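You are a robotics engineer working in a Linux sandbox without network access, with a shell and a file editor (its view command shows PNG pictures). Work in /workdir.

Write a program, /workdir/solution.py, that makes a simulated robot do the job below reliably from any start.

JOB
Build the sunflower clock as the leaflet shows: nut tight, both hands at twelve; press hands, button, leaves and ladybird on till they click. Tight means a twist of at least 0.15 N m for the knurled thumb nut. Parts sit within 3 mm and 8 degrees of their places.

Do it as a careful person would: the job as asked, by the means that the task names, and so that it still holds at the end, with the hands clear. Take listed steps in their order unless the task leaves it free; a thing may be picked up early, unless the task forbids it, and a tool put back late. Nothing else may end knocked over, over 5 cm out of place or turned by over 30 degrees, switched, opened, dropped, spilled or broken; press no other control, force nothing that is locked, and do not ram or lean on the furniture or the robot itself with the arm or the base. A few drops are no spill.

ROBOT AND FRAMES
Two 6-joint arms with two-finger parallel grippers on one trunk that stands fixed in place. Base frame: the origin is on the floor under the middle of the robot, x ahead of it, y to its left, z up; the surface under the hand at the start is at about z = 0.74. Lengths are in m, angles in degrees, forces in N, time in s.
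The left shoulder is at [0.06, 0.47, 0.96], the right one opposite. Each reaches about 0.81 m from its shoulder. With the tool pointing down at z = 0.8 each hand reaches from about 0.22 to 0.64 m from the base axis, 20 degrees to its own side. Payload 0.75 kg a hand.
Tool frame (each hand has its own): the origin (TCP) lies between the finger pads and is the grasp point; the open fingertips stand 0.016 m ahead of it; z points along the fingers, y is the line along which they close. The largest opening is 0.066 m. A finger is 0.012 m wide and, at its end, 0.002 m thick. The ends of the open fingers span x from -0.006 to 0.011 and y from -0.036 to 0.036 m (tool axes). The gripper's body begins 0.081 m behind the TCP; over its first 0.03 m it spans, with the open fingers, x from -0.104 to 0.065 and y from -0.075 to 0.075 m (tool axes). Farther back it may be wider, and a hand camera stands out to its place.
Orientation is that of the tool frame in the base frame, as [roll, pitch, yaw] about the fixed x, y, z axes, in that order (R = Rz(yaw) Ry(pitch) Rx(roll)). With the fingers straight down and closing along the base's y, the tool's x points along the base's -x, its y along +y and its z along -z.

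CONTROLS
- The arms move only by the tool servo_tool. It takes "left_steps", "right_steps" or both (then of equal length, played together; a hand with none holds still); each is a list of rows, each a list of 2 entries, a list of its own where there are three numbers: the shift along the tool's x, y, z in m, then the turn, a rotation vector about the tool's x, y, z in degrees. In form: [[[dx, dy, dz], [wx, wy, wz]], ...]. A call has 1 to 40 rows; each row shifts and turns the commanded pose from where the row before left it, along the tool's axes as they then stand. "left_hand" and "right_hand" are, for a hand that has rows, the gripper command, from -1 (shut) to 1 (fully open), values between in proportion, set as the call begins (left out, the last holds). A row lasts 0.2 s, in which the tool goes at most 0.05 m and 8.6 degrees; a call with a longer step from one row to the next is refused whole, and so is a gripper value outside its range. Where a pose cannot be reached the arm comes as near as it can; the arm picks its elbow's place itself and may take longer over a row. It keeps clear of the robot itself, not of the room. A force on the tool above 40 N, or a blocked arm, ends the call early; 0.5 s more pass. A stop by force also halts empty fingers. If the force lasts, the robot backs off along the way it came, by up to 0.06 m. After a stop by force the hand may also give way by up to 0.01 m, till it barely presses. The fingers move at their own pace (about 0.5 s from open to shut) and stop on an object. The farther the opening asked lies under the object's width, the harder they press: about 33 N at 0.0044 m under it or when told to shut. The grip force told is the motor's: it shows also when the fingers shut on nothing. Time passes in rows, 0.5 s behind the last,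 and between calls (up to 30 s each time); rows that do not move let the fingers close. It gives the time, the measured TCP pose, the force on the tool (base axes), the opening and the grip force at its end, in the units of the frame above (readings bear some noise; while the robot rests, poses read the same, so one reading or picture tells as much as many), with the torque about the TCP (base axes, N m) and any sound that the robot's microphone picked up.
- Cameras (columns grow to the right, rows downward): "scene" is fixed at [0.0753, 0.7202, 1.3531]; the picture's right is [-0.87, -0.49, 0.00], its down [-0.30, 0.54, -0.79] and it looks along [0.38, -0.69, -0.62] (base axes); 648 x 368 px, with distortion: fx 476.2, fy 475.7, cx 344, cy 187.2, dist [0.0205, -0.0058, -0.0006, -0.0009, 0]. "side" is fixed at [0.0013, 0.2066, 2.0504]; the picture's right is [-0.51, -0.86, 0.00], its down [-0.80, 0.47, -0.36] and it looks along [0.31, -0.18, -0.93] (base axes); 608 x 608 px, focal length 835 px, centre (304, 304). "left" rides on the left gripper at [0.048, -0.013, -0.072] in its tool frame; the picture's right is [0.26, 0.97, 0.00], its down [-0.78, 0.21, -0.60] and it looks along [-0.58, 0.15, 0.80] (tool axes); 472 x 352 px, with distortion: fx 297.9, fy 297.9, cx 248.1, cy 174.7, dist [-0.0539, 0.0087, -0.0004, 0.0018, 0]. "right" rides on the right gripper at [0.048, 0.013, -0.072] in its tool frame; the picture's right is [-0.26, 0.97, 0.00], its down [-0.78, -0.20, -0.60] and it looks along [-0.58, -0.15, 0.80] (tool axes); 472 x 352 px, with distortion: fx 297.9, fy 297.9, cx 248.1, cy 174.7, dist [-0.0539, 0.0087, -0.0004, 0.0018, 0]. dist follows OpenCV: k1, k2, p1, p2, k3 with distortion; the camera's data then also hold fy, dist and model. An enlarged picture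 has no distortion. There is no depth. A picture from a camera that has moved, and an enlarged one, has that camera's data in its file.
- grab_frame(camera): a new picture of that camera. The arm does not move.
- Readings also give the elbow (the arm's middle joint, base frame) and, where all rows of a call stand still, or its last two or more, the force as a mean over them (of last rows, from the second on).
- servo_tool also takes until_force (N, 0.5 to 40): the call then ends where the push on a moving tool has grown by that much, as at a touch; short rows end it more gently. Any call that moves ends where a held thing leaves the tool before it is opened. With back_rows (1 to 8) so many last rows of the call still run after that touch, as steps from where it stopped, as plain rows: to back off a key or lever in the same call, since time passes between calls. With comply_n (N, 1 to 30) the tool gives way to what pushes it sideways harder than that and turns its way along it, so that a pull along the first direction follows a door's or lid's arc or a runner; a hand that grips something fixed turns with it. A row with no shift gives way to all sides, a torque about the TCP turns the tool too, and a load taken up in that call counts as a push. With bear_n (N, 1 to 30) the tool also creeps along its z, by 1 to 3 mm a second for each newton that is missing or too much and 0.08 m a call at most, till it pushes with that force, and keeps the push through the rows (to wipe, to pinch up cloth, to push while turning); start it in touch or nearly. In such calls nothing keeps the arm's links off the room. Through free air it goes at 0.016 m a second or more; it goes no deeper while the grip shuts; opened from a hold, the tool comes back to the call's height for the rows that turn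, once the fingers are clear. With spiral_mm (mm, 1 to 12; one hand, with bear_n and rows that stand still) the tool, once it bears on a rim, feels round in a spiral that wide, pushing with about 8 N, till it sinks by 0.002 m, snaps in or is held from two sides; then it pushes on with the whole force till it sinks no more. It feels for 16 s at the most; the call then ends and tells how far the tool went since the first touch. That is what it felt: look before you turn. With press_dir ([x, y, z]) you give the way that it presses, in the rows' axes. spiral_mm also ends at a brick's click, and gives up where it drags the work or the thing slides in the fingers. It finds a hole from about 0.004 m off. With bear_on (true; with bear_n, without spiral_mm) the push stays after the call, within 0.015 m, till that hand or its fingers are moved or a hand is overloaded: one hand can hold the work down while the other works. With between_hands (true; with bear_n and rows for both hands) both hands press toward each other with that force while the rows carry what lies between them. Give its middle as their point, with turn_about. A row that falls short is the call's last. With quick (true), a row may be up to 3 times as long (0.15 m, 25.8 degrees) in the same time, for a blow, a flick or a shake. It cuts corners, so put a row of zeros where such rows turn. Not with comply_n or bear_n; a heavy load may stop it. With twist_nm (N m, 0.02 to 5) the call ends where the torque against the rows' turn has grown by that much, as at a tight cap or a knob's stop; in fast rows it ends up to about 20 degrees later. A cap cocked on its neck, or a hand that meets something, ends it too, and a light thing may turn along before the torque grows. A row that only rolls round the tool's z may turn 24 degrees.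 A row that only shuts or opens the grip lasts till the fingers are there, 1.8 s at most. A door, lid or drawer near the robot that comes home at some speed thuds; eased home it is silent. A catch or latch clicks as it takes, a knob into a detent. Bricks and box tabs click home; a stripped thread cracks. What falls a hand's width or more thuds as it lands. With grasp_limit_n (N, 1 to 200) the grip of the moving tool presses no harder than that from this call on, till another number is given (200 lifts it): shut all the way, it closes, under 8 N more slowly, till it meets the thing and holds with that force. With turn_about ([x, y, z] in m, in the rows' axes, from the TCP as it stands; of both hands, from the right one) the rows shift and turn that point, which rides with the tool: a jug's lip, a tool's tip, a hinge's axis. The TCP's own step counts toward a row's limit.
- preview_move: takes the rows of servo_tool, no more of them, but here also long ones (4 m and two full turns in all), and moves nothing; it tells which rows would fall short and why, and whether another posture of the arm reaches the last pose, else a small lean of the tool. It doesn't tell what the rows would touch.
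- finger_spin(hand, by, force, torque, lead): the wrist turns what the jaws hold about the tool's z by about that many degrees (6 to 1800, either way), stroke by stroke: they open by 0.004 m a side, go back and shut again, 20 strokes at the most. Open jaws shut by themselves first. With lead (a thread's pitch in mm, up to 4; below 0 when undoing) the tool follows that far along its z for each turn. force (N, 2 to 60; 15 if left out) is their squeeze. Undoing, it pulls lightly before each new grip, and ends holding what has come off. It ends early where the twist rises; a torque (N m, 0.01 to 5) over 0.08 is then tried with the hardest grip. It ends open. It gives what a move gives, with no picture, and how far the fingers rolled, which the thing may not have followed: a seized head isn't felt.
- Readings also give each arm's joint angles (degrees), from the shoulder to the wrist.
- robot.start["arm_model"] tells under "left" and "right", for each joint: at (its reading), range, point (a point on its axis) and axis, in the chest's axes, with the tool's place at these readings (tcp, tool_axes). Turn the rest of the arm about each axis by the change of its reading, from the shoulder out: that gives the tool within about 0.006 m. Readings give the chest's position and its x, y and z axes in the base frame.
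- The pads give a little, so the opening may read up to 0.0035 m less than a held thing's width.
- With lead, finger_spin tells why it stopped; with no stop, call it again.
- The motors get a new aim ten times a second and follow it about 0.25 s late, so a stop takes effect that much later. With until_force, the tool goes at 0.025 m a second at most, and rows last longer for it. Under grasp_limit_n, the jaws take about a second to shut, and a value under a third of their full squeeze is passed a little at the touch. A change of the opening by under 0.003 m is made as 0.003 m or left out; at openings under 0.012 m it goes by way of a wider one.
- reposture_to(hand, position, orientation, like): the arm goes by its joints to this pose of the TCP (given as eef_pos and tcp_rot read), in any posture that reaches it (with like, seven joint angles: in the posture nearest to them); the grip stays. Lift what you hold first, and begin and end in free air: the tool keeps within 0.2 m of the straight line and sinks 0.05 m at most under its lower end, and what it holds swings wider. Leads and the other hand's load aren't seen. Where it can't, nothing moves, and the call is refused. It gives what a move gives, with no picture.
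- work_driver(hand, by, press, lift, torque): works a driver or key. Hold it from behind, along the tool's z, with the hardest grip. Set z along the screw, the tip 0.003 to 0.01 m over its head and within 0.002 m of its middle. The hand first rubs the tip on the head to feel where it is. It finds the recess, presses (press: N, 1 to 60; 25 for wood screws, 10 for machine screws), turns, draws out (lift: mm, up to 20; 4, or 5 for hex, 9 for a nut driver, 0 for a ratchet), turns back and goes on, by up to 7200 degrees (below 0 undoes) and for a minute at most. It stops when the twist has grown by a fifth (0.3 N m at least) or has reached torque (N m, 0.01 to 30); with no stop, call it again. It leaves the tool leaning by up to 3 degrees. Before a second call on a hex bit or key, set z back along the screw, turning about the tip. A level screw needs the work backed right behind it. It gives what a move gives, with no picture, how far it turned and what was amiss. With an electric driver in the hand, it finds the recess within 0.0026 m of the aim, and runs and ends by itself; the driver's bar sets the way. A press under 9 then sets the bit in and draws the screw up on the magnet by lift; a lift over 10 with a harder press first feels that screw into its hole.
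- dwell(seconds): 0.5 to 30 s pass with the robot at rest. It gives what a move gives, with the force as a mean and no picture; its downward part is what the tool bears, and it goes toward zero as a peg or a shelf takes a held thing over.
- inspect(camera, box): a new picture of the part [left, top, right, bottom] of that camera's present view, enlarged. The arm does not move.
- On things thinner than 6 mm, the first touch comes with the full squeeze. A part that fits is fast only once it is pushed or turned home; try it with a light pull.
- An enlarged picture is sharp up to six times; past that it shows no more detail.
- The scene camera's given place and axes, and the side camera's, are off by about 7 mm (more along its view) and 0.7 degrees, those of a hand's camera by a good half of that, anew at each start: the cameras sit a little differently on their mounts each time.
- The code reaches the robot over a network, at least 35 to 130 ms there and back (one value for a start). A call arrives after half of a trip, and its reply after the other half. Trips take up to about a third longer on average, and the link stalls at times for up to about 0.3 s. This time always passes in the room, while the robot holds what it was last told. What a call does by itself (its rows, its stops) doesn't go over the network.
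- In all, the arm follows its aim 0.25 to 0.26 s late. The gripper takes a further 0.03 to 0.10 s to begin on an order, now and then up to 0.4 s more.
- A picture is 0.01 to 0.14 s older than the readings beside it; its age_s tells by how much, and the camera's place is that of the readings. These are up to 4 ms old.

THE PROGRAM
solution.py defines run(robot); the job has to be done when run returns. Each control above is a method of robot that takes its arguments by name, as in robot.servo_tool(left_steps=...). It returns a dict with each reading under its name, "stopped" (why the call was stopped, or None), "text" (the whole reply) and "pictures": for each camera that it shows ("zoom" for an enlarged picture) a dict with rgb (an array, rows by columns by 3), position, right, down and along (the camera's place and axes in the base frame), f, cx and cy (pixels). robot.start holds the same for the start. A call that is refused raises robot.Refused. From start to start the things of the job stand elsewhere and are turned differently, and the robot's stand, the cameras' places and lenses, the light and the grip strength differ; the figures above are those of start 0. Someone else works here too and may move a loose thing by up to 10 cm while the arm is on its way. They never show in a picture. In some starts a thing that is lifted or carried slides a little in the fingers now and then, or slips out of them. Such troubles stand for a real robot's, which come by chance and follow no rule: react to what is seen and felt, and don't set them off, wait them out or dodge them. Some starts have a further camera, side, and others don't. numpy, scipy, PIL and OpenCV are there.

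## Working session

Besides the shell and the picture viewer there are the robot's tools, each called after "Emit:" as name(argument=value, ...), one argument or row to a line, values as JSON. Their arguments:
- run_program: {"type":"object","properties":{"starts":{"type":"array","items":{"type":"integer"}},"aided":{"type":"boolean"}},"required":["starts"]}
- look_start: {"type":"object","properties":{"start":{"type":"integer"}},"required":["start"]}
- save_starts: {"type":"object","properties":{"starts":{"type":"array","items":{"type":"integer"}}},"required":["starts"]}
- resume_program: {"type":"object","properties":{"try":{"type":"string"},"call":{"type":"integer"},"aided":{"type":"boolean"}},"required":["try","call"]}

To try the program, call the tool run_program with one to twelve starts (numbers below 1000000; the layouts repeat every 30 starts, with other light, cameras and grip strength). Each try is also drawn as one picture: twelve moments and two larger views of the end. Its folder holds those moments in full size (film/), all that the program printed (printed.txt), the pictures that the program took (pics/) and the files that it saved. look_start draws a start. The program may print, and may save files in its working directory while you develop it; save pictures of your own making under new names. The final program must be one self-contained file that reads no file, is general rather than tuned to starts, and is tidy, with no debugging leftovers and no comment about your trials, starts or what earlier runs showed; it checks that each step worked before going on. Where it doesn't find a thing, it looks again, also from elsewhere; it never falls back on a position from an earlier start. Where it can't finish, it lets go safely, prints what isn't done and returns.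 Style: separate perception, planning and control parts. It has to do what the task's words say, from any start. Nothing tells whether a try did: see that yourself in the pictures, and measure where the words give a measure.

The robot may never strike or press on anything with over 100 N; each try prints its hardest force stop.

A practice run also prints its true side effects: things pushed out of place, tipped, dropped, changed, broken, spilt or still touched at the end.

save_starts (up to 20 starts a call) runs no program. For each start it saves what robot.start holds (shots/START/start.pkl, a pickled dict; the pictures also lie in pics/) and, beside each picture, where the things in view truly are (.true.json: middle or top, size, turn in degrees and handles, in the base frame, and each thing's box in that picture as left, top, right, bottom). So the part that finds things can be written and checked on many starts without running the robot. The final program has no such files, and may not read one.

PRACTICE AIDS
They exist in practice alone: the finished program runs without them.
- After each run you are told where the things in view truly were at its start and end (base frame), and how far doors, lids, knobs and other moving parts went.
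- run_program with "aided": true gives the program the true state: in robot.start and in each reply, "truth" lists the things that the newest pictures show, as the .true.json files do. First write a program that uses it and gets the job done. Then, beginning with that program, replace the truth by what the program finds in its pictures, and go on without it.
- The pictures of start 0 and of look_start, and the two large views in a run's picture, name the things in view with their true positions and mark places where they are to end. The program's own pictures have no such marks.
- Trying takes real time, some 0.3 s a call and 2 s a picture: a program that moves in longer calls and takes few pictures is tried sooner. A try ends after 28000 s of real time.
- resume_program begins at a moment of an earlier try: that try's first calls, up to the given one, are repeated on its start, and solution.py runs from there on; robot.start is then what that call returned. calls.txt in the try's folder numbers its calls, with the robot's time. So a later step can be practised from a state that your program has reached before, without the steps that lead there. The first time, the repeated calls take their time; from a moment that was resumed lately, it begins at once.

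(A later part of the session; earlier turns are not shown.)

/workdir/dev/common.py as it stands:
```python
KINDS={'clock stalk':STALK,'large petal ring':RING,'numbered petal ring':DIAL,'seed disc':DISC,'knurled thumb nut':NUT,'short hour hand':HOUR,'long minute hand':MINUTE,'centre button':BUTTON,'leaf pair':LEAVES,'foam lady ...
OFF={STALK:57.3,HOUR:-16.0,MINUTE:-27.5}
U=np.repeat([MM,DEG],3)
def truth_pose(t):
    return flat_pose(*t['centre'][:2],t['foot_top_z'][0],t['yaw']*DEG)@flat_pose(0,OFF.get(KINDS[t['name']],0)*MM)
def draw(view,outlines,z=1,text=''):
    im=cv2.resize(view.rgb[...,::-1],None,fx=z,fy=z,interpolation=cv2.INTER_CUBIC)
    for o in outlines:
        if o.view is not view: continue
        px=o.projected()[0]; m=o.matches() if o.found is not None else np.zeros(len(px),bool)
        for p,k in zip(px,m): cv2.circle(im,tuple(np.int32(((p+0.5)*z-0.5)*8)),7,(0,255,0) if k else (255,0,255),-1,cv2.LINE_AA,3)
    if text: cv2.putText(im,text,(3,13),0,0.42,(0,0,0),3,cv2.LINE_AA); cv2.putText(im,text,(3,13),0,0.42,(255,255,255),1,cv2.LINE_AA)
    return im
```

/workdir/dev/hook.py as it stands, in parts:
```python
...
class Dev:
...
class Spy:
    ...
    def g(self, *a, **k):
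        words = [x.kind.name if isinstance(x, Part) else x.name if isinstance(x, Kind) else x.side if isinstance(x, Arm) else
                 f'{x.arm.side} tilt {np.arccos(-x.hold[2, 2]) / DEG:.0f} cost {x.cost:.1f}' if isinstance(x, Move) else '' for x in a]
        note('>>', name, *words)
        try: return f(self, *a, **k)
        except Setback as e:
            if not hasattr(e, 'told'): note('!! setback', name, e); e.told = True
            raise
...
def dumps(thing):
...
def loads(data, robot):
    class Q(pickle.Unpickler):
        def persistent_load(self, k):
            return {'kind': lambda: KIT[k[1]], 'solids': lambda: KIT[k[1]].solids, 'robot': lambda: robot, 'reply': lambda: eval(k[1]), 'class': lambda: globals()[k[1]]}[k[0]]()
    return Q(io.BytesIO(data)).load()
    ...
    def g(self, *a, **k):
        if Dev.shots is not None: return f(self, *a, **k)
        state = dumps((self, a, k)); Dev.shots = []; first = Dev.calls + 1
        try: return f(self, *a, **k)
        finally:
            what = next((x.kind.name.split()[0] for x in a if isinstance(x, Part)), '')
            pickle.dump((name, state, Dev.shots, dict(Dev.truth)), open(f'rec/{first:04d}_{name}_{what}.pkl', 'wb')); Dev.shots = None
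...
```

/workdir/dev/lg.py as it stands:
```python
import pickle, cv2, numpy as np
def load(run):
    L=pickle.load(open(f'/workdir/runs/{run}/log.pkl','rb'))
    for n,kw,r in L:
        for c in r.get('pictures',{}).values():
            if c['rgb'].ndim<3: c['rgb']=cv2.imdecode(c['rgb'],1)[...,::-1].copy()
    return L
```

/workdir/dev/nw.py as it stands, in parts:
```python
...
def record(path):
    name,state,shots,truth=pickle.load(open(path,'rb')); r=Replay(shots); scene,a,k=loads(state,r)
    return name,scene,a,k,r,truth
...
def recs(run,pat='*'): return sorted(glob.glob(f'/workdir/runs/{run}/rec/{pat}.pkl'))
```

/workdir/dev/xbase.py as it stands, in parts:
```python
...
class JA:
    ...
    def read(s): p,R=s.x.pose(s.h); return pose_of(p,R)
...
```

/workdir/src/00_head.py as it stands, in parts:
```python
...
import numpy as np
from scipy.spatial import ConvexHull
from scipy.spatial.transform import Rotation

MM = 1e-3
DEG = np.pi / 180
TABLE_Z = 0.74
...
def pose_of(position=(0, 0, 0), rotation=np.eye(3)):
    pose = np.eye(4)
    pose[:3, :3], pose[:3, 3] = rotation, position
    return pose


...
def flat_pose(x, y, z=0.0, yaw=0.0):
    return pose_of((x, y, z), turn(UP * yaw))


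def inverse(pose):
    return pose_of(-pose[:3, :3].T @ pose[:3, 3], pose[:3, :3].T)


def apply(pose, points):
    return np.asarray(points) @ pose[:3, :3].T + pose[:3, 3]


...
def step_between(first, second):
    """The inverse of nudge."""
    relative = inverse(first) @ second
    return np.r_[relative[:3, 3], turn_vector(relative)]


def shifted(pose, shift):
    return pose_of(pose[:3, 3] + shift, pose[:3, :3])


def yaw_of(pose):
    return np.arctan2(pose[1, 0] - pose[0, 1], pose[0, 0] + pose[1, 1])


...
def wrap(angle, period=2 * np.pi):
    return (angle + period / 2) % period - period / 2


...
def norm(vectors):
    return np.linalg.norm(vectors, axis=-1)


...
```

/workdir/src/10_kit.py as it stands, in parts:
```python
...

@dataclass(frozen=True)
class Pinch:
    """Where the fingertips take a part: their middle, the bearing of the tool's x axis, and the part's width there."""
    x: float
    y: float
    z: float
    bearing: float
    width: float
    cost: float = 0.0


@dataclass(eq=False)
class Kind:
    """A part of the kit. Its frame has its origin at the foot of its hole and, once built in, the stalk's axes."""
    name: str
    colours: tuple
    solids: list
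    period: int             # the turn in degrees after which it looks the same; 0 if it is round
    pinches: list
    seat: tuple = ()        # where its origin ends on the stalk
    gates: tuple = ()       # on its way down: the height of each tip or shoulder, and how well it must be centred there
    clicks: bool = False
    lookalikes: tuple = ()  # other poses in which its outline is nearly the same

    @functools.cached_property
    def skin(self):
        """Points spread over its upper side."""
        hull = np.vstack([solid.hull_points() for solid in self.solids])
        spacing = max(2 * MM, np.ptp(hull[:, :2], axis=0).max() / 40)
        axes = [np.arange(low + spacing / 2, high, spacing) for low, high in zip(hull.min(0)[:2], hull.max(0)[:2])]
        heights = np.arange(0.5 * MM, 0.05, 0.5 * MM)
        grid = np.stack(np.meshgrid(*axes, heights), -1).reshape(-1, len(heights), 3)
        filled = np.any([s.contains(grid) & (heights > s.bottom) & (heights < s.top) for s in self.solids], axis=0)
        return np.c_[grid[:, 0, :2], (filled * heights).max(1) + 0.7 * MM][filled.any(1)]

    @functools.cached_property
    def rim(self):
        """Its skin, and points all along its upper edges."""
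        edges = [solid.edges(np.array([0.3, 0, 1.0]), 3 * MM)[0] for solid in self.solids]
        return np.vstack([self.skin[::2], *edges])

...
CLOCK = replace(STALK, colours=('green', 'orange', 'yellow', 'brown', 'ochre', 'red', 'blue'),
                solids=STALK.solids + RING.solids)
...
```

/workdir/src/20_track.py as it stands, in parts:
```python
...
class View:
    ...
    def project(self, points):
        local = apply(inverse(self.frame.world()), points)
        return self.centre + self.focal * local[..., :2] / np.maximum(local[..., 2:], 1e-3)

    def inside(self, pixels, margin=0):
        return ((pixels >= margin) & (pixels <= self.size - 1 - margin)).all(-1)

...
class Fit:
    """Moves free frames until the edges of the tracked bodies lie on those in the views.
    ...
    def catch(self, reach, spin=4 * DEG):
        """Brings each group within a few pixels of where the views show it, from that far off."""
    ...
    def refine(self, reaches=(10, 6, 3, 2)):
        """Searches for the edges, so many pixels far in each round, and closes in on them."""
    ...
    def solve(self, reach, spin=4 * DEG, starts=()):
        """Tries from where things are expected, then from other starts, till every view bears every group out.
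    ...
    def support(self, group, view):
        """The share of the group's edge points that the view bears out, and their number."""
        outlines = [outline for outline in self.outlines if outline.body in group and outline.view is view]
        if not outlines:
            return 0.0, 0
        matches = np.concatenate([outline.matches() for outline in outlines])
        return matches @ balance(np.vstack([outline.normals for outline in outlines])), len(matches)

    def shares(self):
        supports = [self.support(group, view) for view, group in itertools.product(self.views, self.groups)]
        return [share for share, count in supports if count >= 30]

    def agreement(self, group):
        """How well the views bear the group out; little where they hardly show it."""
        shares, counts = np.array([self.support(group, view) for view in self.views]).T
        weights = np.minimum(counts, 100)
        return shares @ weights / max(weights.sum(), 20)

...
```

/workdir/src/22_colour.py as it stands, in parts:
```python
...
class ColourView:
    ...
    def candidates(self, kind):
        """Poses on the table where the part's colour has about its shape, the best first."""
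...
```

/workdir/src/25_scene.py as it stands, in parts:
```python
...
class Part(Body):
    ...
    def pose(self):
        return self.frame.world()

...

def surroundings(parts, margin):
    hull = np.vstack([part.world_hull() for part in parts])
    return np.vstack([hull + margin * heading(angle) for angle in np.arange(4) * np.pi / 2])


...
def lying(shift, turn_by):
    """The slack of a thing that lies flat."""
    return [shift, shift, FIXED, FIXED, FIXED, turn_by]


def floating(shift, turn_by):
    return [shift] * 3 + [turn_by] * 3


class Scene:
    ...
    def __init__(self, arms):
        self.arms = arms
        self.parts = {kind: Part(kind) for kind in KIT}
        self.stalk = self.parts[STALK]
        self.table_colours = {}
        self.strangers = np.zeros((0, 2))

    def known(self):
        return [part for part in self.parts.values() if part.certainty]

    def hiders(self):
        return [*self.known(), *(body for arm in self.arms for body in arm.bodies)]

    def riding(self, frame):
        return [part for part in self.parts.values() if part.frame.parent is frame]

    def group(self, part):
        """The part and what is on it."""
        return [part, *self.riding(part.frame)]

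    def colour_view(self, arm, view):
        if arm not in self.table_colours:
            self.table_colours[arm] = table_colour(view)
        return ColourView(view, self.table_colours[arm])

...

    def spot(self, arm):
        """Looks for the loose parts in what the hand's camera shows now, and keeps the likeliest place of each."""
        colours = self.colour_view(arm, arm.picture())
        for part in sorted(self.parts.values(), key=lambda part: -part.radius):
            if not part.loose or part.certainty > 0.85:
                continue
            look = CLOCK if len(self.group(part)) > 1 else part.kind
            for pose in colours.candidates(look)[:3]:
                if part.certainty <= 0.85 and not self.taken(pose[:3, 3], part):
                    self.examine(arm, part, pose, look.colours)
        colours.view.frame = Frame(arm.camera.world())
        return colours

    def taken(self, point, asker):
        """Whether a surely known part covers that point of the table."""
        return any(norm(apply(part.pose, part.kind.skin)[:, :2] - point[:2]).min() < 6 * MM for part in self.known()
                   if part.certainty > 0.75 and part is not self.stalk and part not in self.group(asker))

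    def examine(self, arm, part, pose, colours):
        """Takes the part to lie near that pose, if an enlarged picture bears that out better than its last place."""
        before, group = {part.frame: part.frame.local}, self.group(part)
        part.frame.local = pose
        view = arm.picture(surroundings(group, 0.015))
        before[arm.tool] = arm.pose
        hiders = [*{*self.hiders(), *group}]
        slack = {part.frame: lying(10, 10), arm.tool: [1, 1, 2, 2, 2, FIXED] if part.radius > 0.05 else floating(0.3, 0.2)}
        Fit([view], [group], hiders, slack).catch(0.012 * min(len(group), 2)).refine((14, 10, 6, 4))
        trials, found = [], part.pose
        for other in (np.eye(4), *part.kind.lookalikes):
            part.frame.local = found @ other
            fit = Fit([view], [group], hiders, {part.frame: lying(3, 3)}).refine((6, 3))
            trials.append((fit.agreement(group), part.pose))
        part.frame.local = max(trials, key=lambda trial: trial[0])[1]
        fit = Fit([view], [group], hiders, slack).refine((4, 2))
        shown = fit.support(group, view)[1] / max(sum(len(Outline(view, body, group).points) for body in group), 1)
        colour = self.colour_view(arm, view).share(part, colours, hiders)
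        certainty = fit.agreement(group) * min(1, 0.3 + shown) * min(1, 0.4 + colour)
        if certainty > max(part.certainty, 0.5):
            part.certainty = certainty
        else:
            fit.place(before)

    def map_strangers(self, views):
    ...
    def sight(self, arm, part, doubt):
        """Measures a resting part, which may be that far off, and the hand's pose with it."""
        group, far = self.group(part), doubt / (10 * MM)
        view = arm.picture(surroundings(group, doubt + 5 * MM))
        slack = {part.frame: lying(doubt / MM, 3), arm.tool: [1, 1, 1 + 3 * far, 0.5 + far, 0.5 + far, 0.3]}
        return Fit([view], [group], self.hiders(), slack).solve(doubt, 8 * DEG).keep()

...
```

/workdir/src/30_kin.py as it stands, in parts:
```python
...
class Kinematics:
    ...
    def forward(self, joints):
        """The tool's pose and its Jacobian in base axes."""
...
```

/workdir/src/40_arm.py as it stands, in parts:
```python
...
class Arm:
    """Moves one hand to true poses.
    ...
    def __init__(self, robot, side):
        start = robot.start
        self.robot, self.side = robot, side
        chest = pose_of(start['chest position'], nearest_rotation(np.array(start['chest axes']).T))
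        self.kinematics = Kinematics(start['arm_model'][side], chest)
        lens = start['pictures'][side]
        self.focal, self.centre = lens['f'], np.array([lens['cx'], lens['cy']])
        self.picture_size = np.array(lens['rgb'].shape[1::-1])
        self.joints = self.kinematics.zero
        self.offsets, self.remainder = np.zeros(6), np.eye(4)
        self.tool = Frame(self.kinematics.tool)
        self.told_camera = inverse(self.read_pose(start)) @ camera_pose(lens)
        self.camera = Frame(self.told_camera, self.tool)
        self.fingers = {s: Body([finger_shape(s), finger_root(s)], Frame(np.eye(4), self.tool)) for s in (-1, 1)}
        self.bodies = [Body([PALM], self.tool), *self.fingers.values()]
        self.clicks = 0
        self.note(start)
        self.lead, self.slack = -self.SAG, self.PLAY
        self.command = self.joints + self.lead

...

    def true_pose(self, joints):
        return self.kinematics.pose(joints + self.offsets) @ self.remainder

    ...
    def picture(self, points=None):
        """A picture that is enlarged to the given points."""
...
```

View /workdir/tmp/a.png

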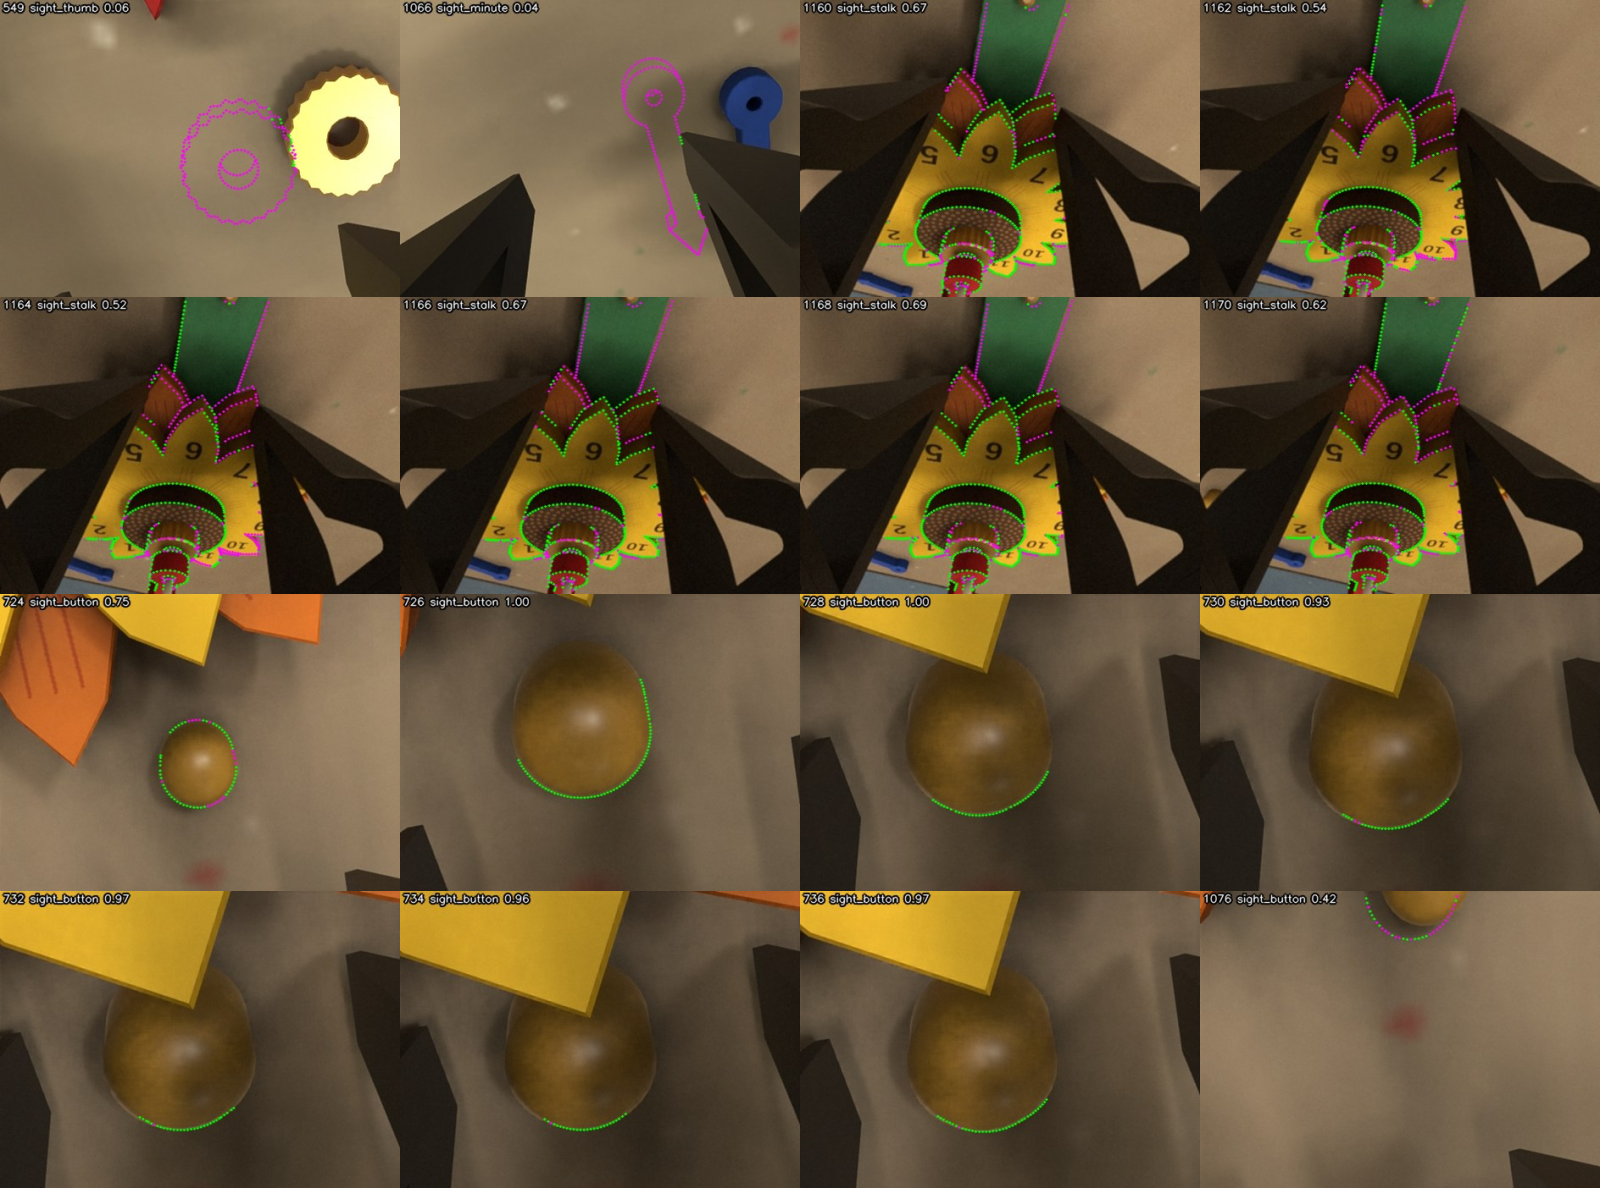

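```bash
cd /workdir; cat > tmp/g1.py <<'E'
exec(open('/workdir/dev/nw.py').read())
Dev.log=open('/dev/null','w')
out=[]
for run in sys.argv[1:]:
  for f in recs(run):
    n=int(os.path.basename(f)[:4]); name,scene,a,k,r,truth=record(f)
    if name not in ('spot','sight_clock','sight'): continue
    arm=a[0]; T={KINDS[m]:t for m,t in truth.items() if m in KINDS}
    if name=='sight' and a[1].radius<0.05: continue
    if name=='sight' and (not a[1].loose): continue
    try: ok=getattr(scene,name)(*a,**k)
    except Exception as e: continue
    if not ok: continue
    load=[p.kind.name for p in scene.riding(arm.tool)]
    if name=='spot':
        r.k=0; view=arm.picture(); parts=[p for p in scene.known() if p.certainty>0.8 and p.loose and p.kind in T and view.inside(view.project(p.pose[:3,3]))and norm((p.pose-truth_pose(T[p.kind]))[:3,3])<0.04]
        if len(parts)<3 or max(p.radius for p in parts)<0.06: continue
        X=np.vstack([apply(truth_pose(T[p.kind]),[[0,0,0]]) for p in parts]); Y=np.vstack([p.pose[:3,3] for p in parts])
        arm.tool.local=shifted(arm.pose,(X-Y).mean(0))
        groups=[scene.group(p) for p in parts]
        for p in parts: p.frame.local=truth_pose(T[p.kind])
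        fit=Fit([view],groups,scene.hiders(),{arm.tool:floating(30,10)}); fit.catch(0.015).refine((8,5,3))
        fit=Fit([view],groups,scene.hiders(),{arm.tool:floating(30,10),**{p.frame:lying(0.3,0.3) for p in parts}}).refine((4,3,2))
        q=np.mean(fit.shares() or [0]); true=arm.pose
    else:
        p=a[1] if name=='sight' else scene.stalk
        if not p.loose or p.kind not in T or T[p.kind]['tilt']>0: continue
        r.k=0; view=arm.picture(); g=scene.group(p)
        fit=Fit([view],[g],scene.hiders(),{arm.tool:floating(30,10),**{b.frame:lying(0.5,1) for b in g[1:]}}).refine((5,4,3,2))
        q=fit.agreement(g); true=truth_pose(T[p.kind])@inverse(p.pose)@arm.pose
        if fit.support(g,view)[1]<150 or norm(step_between(true,arm.pose)[3:])>0.2: continue
    if q>0.65: out.append(dict(run=run,n=n,name=name,side=arm.side,joints=arm.joints.copy(),true=true,load=load,cam=arm.camera.local,told=arm.told_camera,kin=dumps(arm.kinematics),command=arm.command.copy(),q=q))
pickle.dump(out,open(f'tmp/g1_{sys.argv[1]}.pkl','wb')); print(len(out))
E
(python3 tmp/g1.py 023_start0 023_start1 & python3 tmp/g1.py 023_start5 023_start15; wait)
cat > tmp/g2.py <<'E'
exec(open('/workdir/dev/nw.py').read())
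D=sum((pickle.load(open(f,'rb')) for f in sorted(glob.glob('tmp/g1_*.pkl'))),[])
for d in D:
    d['k']=loads(d['kin'],None); d['dq']=d['k'].solve(d['true'],d['joints'])-d['joints']
if __name__=='__main__':
  for run in sys.argv[1:2]:
    for side in ('left','right'):
        last=None
        for d in D:
            if d['run']==run and d['side']==side and (last is None or norm(last-d['joints'])>0.15):
                last=d['joints']; print(d['n'],d['name'][-5:],side[0],np.degrees(d['joints']).round(0),np.degrees(d['dq']).round(1),len(d['load']))
E
python3 tmp/g2.py 023_start15
```

```text
105
104
14 spot l [ 45.  31.  53.   7. 104.  46.] [-0.9  0.6 -0.8  0.6  2.  -2. ] 0
28 spot l [63. 10. 84.  8. 89. 62.] [-1.3  0.5 -0.9  0.8  2.3 -2.4] 0
38 spot l [ 40. -21. 118.   6.  89.  40.] [-1.7  1.3 -1.7  0.7  2.7 -2.9] 0
44 spot l [27. 11. 83.  4. 94. 27.] [-0.4  2.  -2.6  0.3  3.1 -1.4] 0
93 sight l [49. 45. 64. -0. 70. 52.] [-0.6  1.  -1.8  0.6  2.6 -1.2] 0
95 sight l [49. 49. 66. -1. 63. 52.] [-0.6  1.  -1.7  0.6  2.6 -1.3] 0
111 sight l [ 59.  33.  92.  -1.  53. -18.] [-0.7  0.6 -1.1  0.8  2.2 -1.6] 0
114 sight l [  15.   32.   89.   -1.   57. -109.] [-0.2  1.3 -1.9  0.4  2.6 -1.8] 0
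116 sight l [  14.   39.   86.   -1.   53. -109.] [-0.2  1.3 -2.   0.4  2.8 -1.8] 0
129 clock l [65. 32. 82.  1. 65. 47.] [-0.6  0.7 -1.3  0.3  2.4 -1.2] 1
243 clock l [ 38.  12. 127.  28.  30. -72.] [-0.7  1.2 -1.8  0.3  2.9 -1.9] 0
368 spot l [61. 10. 85.  9. 88. 64.] [-0.6  0.4 -0.7  0.3  2.1 -1.7] 0
377 spot l [ 40. -21. 118.   6.  88.  42.] [-6.5  3.7 -4.2  2.6  5.2 -7.4] 0
411 spot l [45.  4. 92.  7. 89. 47.] [-1.6  1.6 -2.   1.   2.9 -2.5] 0
422 spot l [ 58.  39.  37.   9. 107.  64.] [-1.   1.9 -3.3  0.9  3.6 -1.7] 0
426 spot l [70. 20. 70.  6. 89. 71.] [-0.8  0.8 -1.4  0.5  2.5 -1.7] 0
503 clock l [ 62.  42.  63.   0.  74. -31.] [-0.7  0.9 -1.2  0.4  2.4 -2. ] 1
571 spot l [62. 10. 84.  9. 89. 66.] [ 1.9 -1.1  1.5 -1.7  0.2  0.8] 0
624 spot l [44.  3. 92.  7. 91. 48.] [-4.   0.3 -1.1  2.6  2.9 -4.9] 0
634 spot l [ 58.  38.  37.   9. 108.  65.] [-1.1  1.7 -3.   1.   3.4 -1.8] 0
691 clock l [ 46.  -4. 144.  21.  22. -45.] [-0.4  1.1 -1.8 -0.9  3.2 -0.3] 0
772 sight l [  43.   10.  142.  106.   21. -130.] [-0.6  0.7 -2.  -5.4  1.8  4.2] 0
986 clock l [ 46.  -0. 137.  31.  30. -51.] [-0.7  1.  -1.5 -0.2  2.8 -1.2] 0
1081 spot l [60. 12. 82. 10. 90. 66.] [ 2.3 -0.8  1.6 -2.2 -0.3  1.5] 0
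1129 spot l [ 59.  39.  37.   8. 106.  67.] [-1.2  1.1 -2.   1.1  2.9 -2. ] 0
1158 sight l [ 54.  29.  95.  -0.  54. -16.] [-0.7  1.2 -1.9  0.7  3.2 -2.2] 0
1162 sight l [ 55.  35.  94.  -1.  47. -15.] [-0.7  1.2 -2.3  0.9  3.7 -2.3] 0
1168 sight l [ 55.  39.  85.  -1.  50. -14.] [-0.7  1.  -2.1  0.9  3.6 -2.6] 0
50 spot r [ 45.  30.  54.   7. 104.  46.] [ 0.9 -0.5  1.4 -1.7 -1.9 -3.6] 0
55 spot r [62. 13. 79. 10. 94. 62.] [ 1.   0.3  0.1 -1.8 -1.1 -3.3] 0
155 clock r [ 36.  17. 119.  34.  37. -80.] [ 3.9 -2.7  5.9  0.9 -7.1  2.1] 0
223 sight r [38. 48. 59. -1. 75. 49.] [ 0.8 -0.1  0.8 -1.9 -1.5 -3.4] 0
225 sight r [39. 51. 62.  2. 67. 46.] [ 0.8 -0.   0.6 -1.9 -1.4 -3.4] 0
240 clock r [ 53.  43.  60.   1.  78. -89.] [ 1.  -0.6  1.7 -1.6 -1.8 -1.9] 1
506 clock r [ 43.   2. 130.  23.  34. -50.] [ 1.6  0.7  1.  -0.6 -3.1 -3.7] 0
688 clock r [ 60.  46.  55.   3.  80. 142.] [ 0.9 -0.4  1.9 -1.9 -2.4 -3.2] 1
```

```bash
cd /workdir; cat > tmp/g3.py <<'E'
exec(open('/workdir/tmp/g2.py').read().split("if __name__")[0])
from scipy.optimize import least_squares
D=[d for d in D if d['name']!='spot' and d['q']>0.7]
keep=[]
for d in D:
    if not any(e['run']==d['run'] and e['side']==d['side'] and norm(e['joints']-d['joints'])<0.1 for e in keep): keep.append(d)
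D=keep; keys=sorted({(d['run'],d['side']) for d in D}); print(len(D))
def torque(d):
    p,J=d['k'].forward(d['joints']); pts=p[:3,3]-0.1*p[:3,2]
    lev=J[:3]+np.cross(J[3:].T,pts-p[:3,3]).T
    return -lev[2]
for d in D: d['tau']=torque(d); d['dir']=np.clip((d['command']-d['joints']+Arm.SAG)/Arm.PLAY,-1,1)
def res(x,mode):
    out=[]
    for d in D:
        i=keys.index((d['run'],d['side'])); q=d['joints']+x[12+6*i:18+6*i]+(x[:6]*d['tau'] if mode&1 else 0)+(x[6:12]*d['dir'] if mode&2 else 0)
        p=d['k'].pose(q); far=pose_of((-0.04,0,0.05))
        out.append(step_between(p@far,d['true']@far)/U/[2,2,2,.6,.6,.6])
    return np.r_[np.ravel(out),x[:12]/0.1,x[12:]/0.06]
for mode in (0,1,2):
    r=least_squares(res,np.zeros(12+6*len(keys)),args=(mode,),loss='cauchy'); e=res(r.x,mode)[:6*len(D)].reshape(-1,6)*[2,2,2,.6,.6,.6]
    print(mode,'cost',round(r.cost),'k',np.degrees(r.x[:12]),'mad',1.48*np.median(np.abs(e),0),'p90',np.percentile(np.abs(e),90,axis=0))
    if mode==0:
        for i,k in enumerate(keys): print(k,np.degrees(r.x[12+6*i:18+6*i]).round(1),sum((d['run'],d['side'])==k for d in D))
E
python3 tmp/g3.py
```

```text
66
0 cost 51 k [0. 0. 0. 0. 0. 0. 0. 0. 0. 0. 0. 0.] mad [1.21 1.   0.66 0.22 0.19 0.26] p90 [2.14 1.81 1.54 0.44 0.46 0.55]
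('023_start0', 'left') [ 0.3 -0.5  1.1  0.4 -2.  -1.6] 13
('023_start0', 'right') [ 2.3  0.1  0.1 -4.  -2.4  4.7] 9
('023_start1', 'left') [ 1.1  0.   0.6 -2.  -1.8 -1.8] 6
('023_start1', 'right') [ 0.8 -0.1  0.8 -1.4 -1.3  2.5] 1
('023_start15', 'left') [-0.5  0.8 -1.3  0.4  2.3 -1.6] 15
('023_start15', 'right') [ 0.8 -0.1  0.9 -1.8 -1.6 -3.3] 7
('023_start5', 'left') [ 1.4  0.4 -0.1 -2.8 -0.8 -0.7] 9
('023_start5', 'right') [-0.3  0.4 -0.5  0.7  0.6 -3.7] 6
1 cost 51 k [ 0.    0.21 -0.3  -0.83  1.25 -0.   -0.   -0.   -0.   -0.    0.    0.  ] mad [1.21 1.01 0.75 0.23 0.19 0.26] p90 [2.13 1.8  1.61 0.44 0.46 0.55]
2 cost 51 k [ 0.    0.    0.    0.    0.    0.    0.01 -0.01 -0.01 -0.01 -0.03  0.07] mad [1.14 0.98 0.66 0.23 0.19 0.24] p90 [2.15 1.81 1.6  0.44 0.47 0.56]
```

```bash
cd /workdir; python3 - <<'E'
p='/workdir/src/00_head.py'; s=open(p).read()
s=s.replace("from scipy.spatial import ConvexHull\n","from scipy.optimize import least_squares\nfrom scipy.spatial import ConvexHull\n")
open(p,'w').write(s)

p='/workdir/src/25_scene.py'; s=open(p).read()
s=s.replace('''def surroundings(parts, margin):''','''@dataclass
class Sighting:
    """Where a hand saw a part that lay on the table."""
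    arm: object
    joints: np.ndarray
    part: Part
    relative: np.ndarray    # the part's pose in the tool's frame
    certainty: float

    def pose(self, bias):
        return self.arm.kinematics.pose(self.joints + bias) @ self.relative

    def place(self):
        """The pose on the table that lies on the line of sight."""
        pose = self.pose(self.arm.bias)
        eye = apply(pose @ inverse(self.relative), self.arm.camera.local[:3, 3])
        point = eye + (pose[:3, 3] - eye) * (TABLE_Z - eye[2]) / (pose[2, 3] - eye[2])
        return flat_pose(*point[:2], TABLE_Z, yaw_of(pose))


def joint_biases(arms, sightings):
    """How far each joint's reading is off, so that all sightings of a part have it flat on the table, at one place."""
    parts = list(dict.fromkeys(sighting.part for sighting in sightings))
    noise = np.r_[1.5, 1.5, 1, 0.5, 0.5, 0.3] * np.repeat([MM, DEG], 3)

    def residuals(values):
        biases, places = dict(zip(arms, values[:12].reshape(2, 6))), dict(zip(parts, values[12:].reshape(-1, 3)))
        misses = []
        for sighting in sightings:
            pose, (x, y, yaw) = sighting.pose(biases[sighting.arm]), places[sighting.part]
            misses.append(np.r_[pose[:3, 3] - (x, y, TABLE_Z), pose[:2, 2], wrap(yaw_of(pose) - yaw, 30 * DEG)] / noise)
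        return np.r_[np.ravel(misses), values[:12] / np.radians(np.tile([2, 1, 2, 3, 3, 4], 2))]

    values = np.r_[arms[0].bias, arms[1].bias, np.ravel([(*p.pose[:2, 3], yaw_of(p.pose)) for p in parts])]
    for loss in ('soft_l1', 'cauchy'):
        values = least_squares(residuals, values, loss=loss, f_scale=1.5, x_scale=0.01, max_nfev=15).x
    return values[:12].reshape(2, 6)


def surroundings(parts, margin):''')
a=s.index("    def spot(self, arm):"); b=s.index("    def taken(self")
s=s[:a]+'''    def spot(self, arm):
        """Looks for the loose parts in what the hand's camera shows now, and keeps the likeliest place of each."""
        colours = self.colour_view(arm, arm.picture())
        for part in sorted(self.parts.values(), key=lambda part: -part.radius):
            look = CLOCK if len(self.group(part)) > 1 else part.kind
            for pose in colours.candidates(look)[:3] if part.loose else ():
                again = part.radius > 0.05 and norm(pose[:3, 3] - part.pose[:3, 3]) < 0.05
                if (again or part.certainty < 0.85) and not self.taken(pose[:3, 3], part):
                    self.examine(arm, part, pose, look.colours)
        return colours

    def adjust(self):
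        """Learns the joints' biases from the sightings of the large parts, and places all parts anew."""
        sure = [sighting for sighting in self.sightings if sighting.part.radius > 0.05 and sighting.certainty > 0.7
                and norm(sighting.place()[:3, 3] - sighting.part.pose[:3, 3]) < 0.05]
        for arm, bias in zip(self.arms, joint_biases(self.arms, sure) if sure else ()):
            arm.reset(bias)
        for sighting in sorted(self.sightings, key=lambda sighting: sighting.certainty):
            sighting.part.frame.local = sighting.place()

'''+s[b:]
s=s.replace("""        if certainty > max(part.certainty, 0.5):
            part.certainty = certainty
        else:
            fit.place(before)
""","""        if certainty > 0.5:
            self.sightings.append(Sighting(arm, arm.joints, part, inverse(arm.pose) @ part.pose, certainty))
        if certainty > max(part.certainty, 0.5):
            part.certainty = certainty
        else:
            fit.place(before)
""")
s=s.replace("""        self.table_colours = {}
""","""        self.table_colours = {}
        self.sightings = []
""")
open(p,'w').write(s)

p='/workdir/src/40_arm.py'; s=open(p).read()
s=s.replace("self.offsets, self.remainder = np.zeros(6), np.eye(4)","self.bias, self.offsets, self.remainder = np.zeros(6), np.zeros(6), np.eye(4)")
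s=s.replace('''    def true_pose(self, joints):''','''    def reset(self, bias):
        """Forgets what was learned beyond the joints' bias, which held only near the present posture."""
        self.bias, self.offsets, self.remainder = bias, bias, np.eye(4)
        self.tool.local = self.true_pose(self.joints)

    def true_pose(self, joints):''')
open(p,'w').write(s)
E
cat >> dev/nw.py <<'E'
class Cropper:
    """Answers inspect from one recorded full picture."""
    def __init__(s): s.shot=None
    def inspect(s,camera,box):
        p=dict(s.shot); H,W=p['rgb'].shape[:2]; l,t,r,b=box; z=min(W/(r-l),H/(b-t))
        p['rgb']=cv2.warpAffine(p['rgb'],np.array([[z,0,(0.5-l)*z-0.5],[0,z,(0.5-t)*z-0.5]]),(int((r-l)*z),int((b-t)*z)),flags=cv2.INTER_CUBIC)
        p.update(f=p['f']*z,cx=(p['cx']-l)*z,cy=(p['cy']-t)*z); return {'pictures':{'zoom':p}}
E
cat > tmp/g4.py <<'E'
exec(open('/workdir/dev/nw.py').read())
import time
Dev.log=open('/dev/null','w')
for run in sys.argv[1:]:
    scene=None; cr=Cropper(); last=0; t0=time.time()
    for f in recs(run,'*spot*'):
        n=int(os.path.basename(f)[:4])
        if n>100: break
        name,sc,a,k,r,truth=record(f); T={KINDS[m]:t for m,t in truth.items() if m in KINDS}
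        if scene is None:
            scene=sc; scene.sightings=[]
            for arm in scene.arms: arm.robot=cr; arm.reset(np.zeros(6))
        arm=scene.arms[a[0].side=='right']; arm.joints=a[0].joints; arm.reset(arm.bias); cr.shot=r.shots[0]
        scene.spot(arm); scene.adjust()
    print(run,len(scene.sightings),[np.degrees(a.bias).round(1) for a in scene.arms],round(time.time()-t0))
    print('   ',*[f'{k.name[:4]} {p.certainty:.2f}/{norm((p.pose-truth_pose(T[k]))[:3,3])/MM:.1f}' for k,p in scene.parts.items() if k in T])
    print('   ',*[f'{s.arm.side[0]}{s.part.kind.name[:3]}{s.certainty:.2f}' for s in scene.sightings if s.part.radius>0.05])
E
(python3 tmp/g4.py 023_start0 023_start1 & python3 tmp/g4.py 023_start5 023_start15; wait)
```

```text
023_start5 20 [array([ 1.5,  0.2,  0.2, -2.6, -1.1, -0.8]), array([-0.4,  0. ,  0.2,  0.7,  0.1, -3.8])] 13
    stal 0.84/1.2 larg 0.81/1.5 numb 0.83/0.1 seed 0.52/0.5 thum 0.00/1759.7 hour 0.61/1.4 minu 0.61/0.8 butt 0.54/1.2 leav 0.63/1.1 lady 0.53/0.3
    lsta0.62 llar0.76 lsta0.79 llar0.54 llea0.63 llar0.81 rsta0.73 rnum0.80 rsta0.84 rnum0.67 rnum0.73 rnum0.83
023_start15 22 [array([-0. , -0.1,  0.5,  0.3,  1.2, -1.8]), array([-0. ,  0.3,  0.1, -1.7, -1. , -3.8])] 11
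    stal 0.85/5.7 larg 0.77/4.0 numb 0.84/8.1 seed 0.52/4.8 thum 0.00/1765.9 hour 0.62/7.1 minu 0.80/6.7 butt 0.63/6.7 leav 0.62/4.9 lady 0.58/2.7
    lsta0.85 llar0.57 lsta0.72 llea0.52 llar0.55 llea0.62 llar0.77 rnum0.84 rnum0.79 rnum0.72
023_start0 17 [array([ 0. ,  0.1,  0. ,  0.6, -1.6, -2.2]), array([ 0. ,  0.4, -0.2, -4.4, -2.2,  4.2])] 12
    stal 0.75/4.1 larg 0.72/4.0 numb 0.88/20.6 seed 0.00/1780.1 thum 0.00/1780.7 hour 0.63/18.4 minu 0.65/17.4 butt 0.58/20.6 leav 0.53/4.8 lady 0.00/1769.3
    lsta0.58 lsta0.75 llea0.53 lsta0.51 llar0.72 rnum0.88 rnum0.84 rnum0.63 rnum0.85
023_start1 26 [array([ 0.1,  0.3, -0. , -2. , -1.5, -2.1]), array([ 0. ,  0.1,  0.4, -1.6, -0.4,  1.9])] 12
    stal 0.90/10.3 larg 0.90/8.2 numb 0.85/6.1 seed 0.70/7.5 thum 0.00/1767.1 hour 0.66/5.3 minu 0.82/10.6 butt 0.62/6.8 leav 0.75/8.9 lady 0.75/8.1
    lsta0.77 llar0.87 llea0.65 lsta0.90 llar0.74 llea0.75 llar0.80 llea0.58 llar0.90 rsta0.61 rnum0.85 rnum0.84 rnum0.57
```

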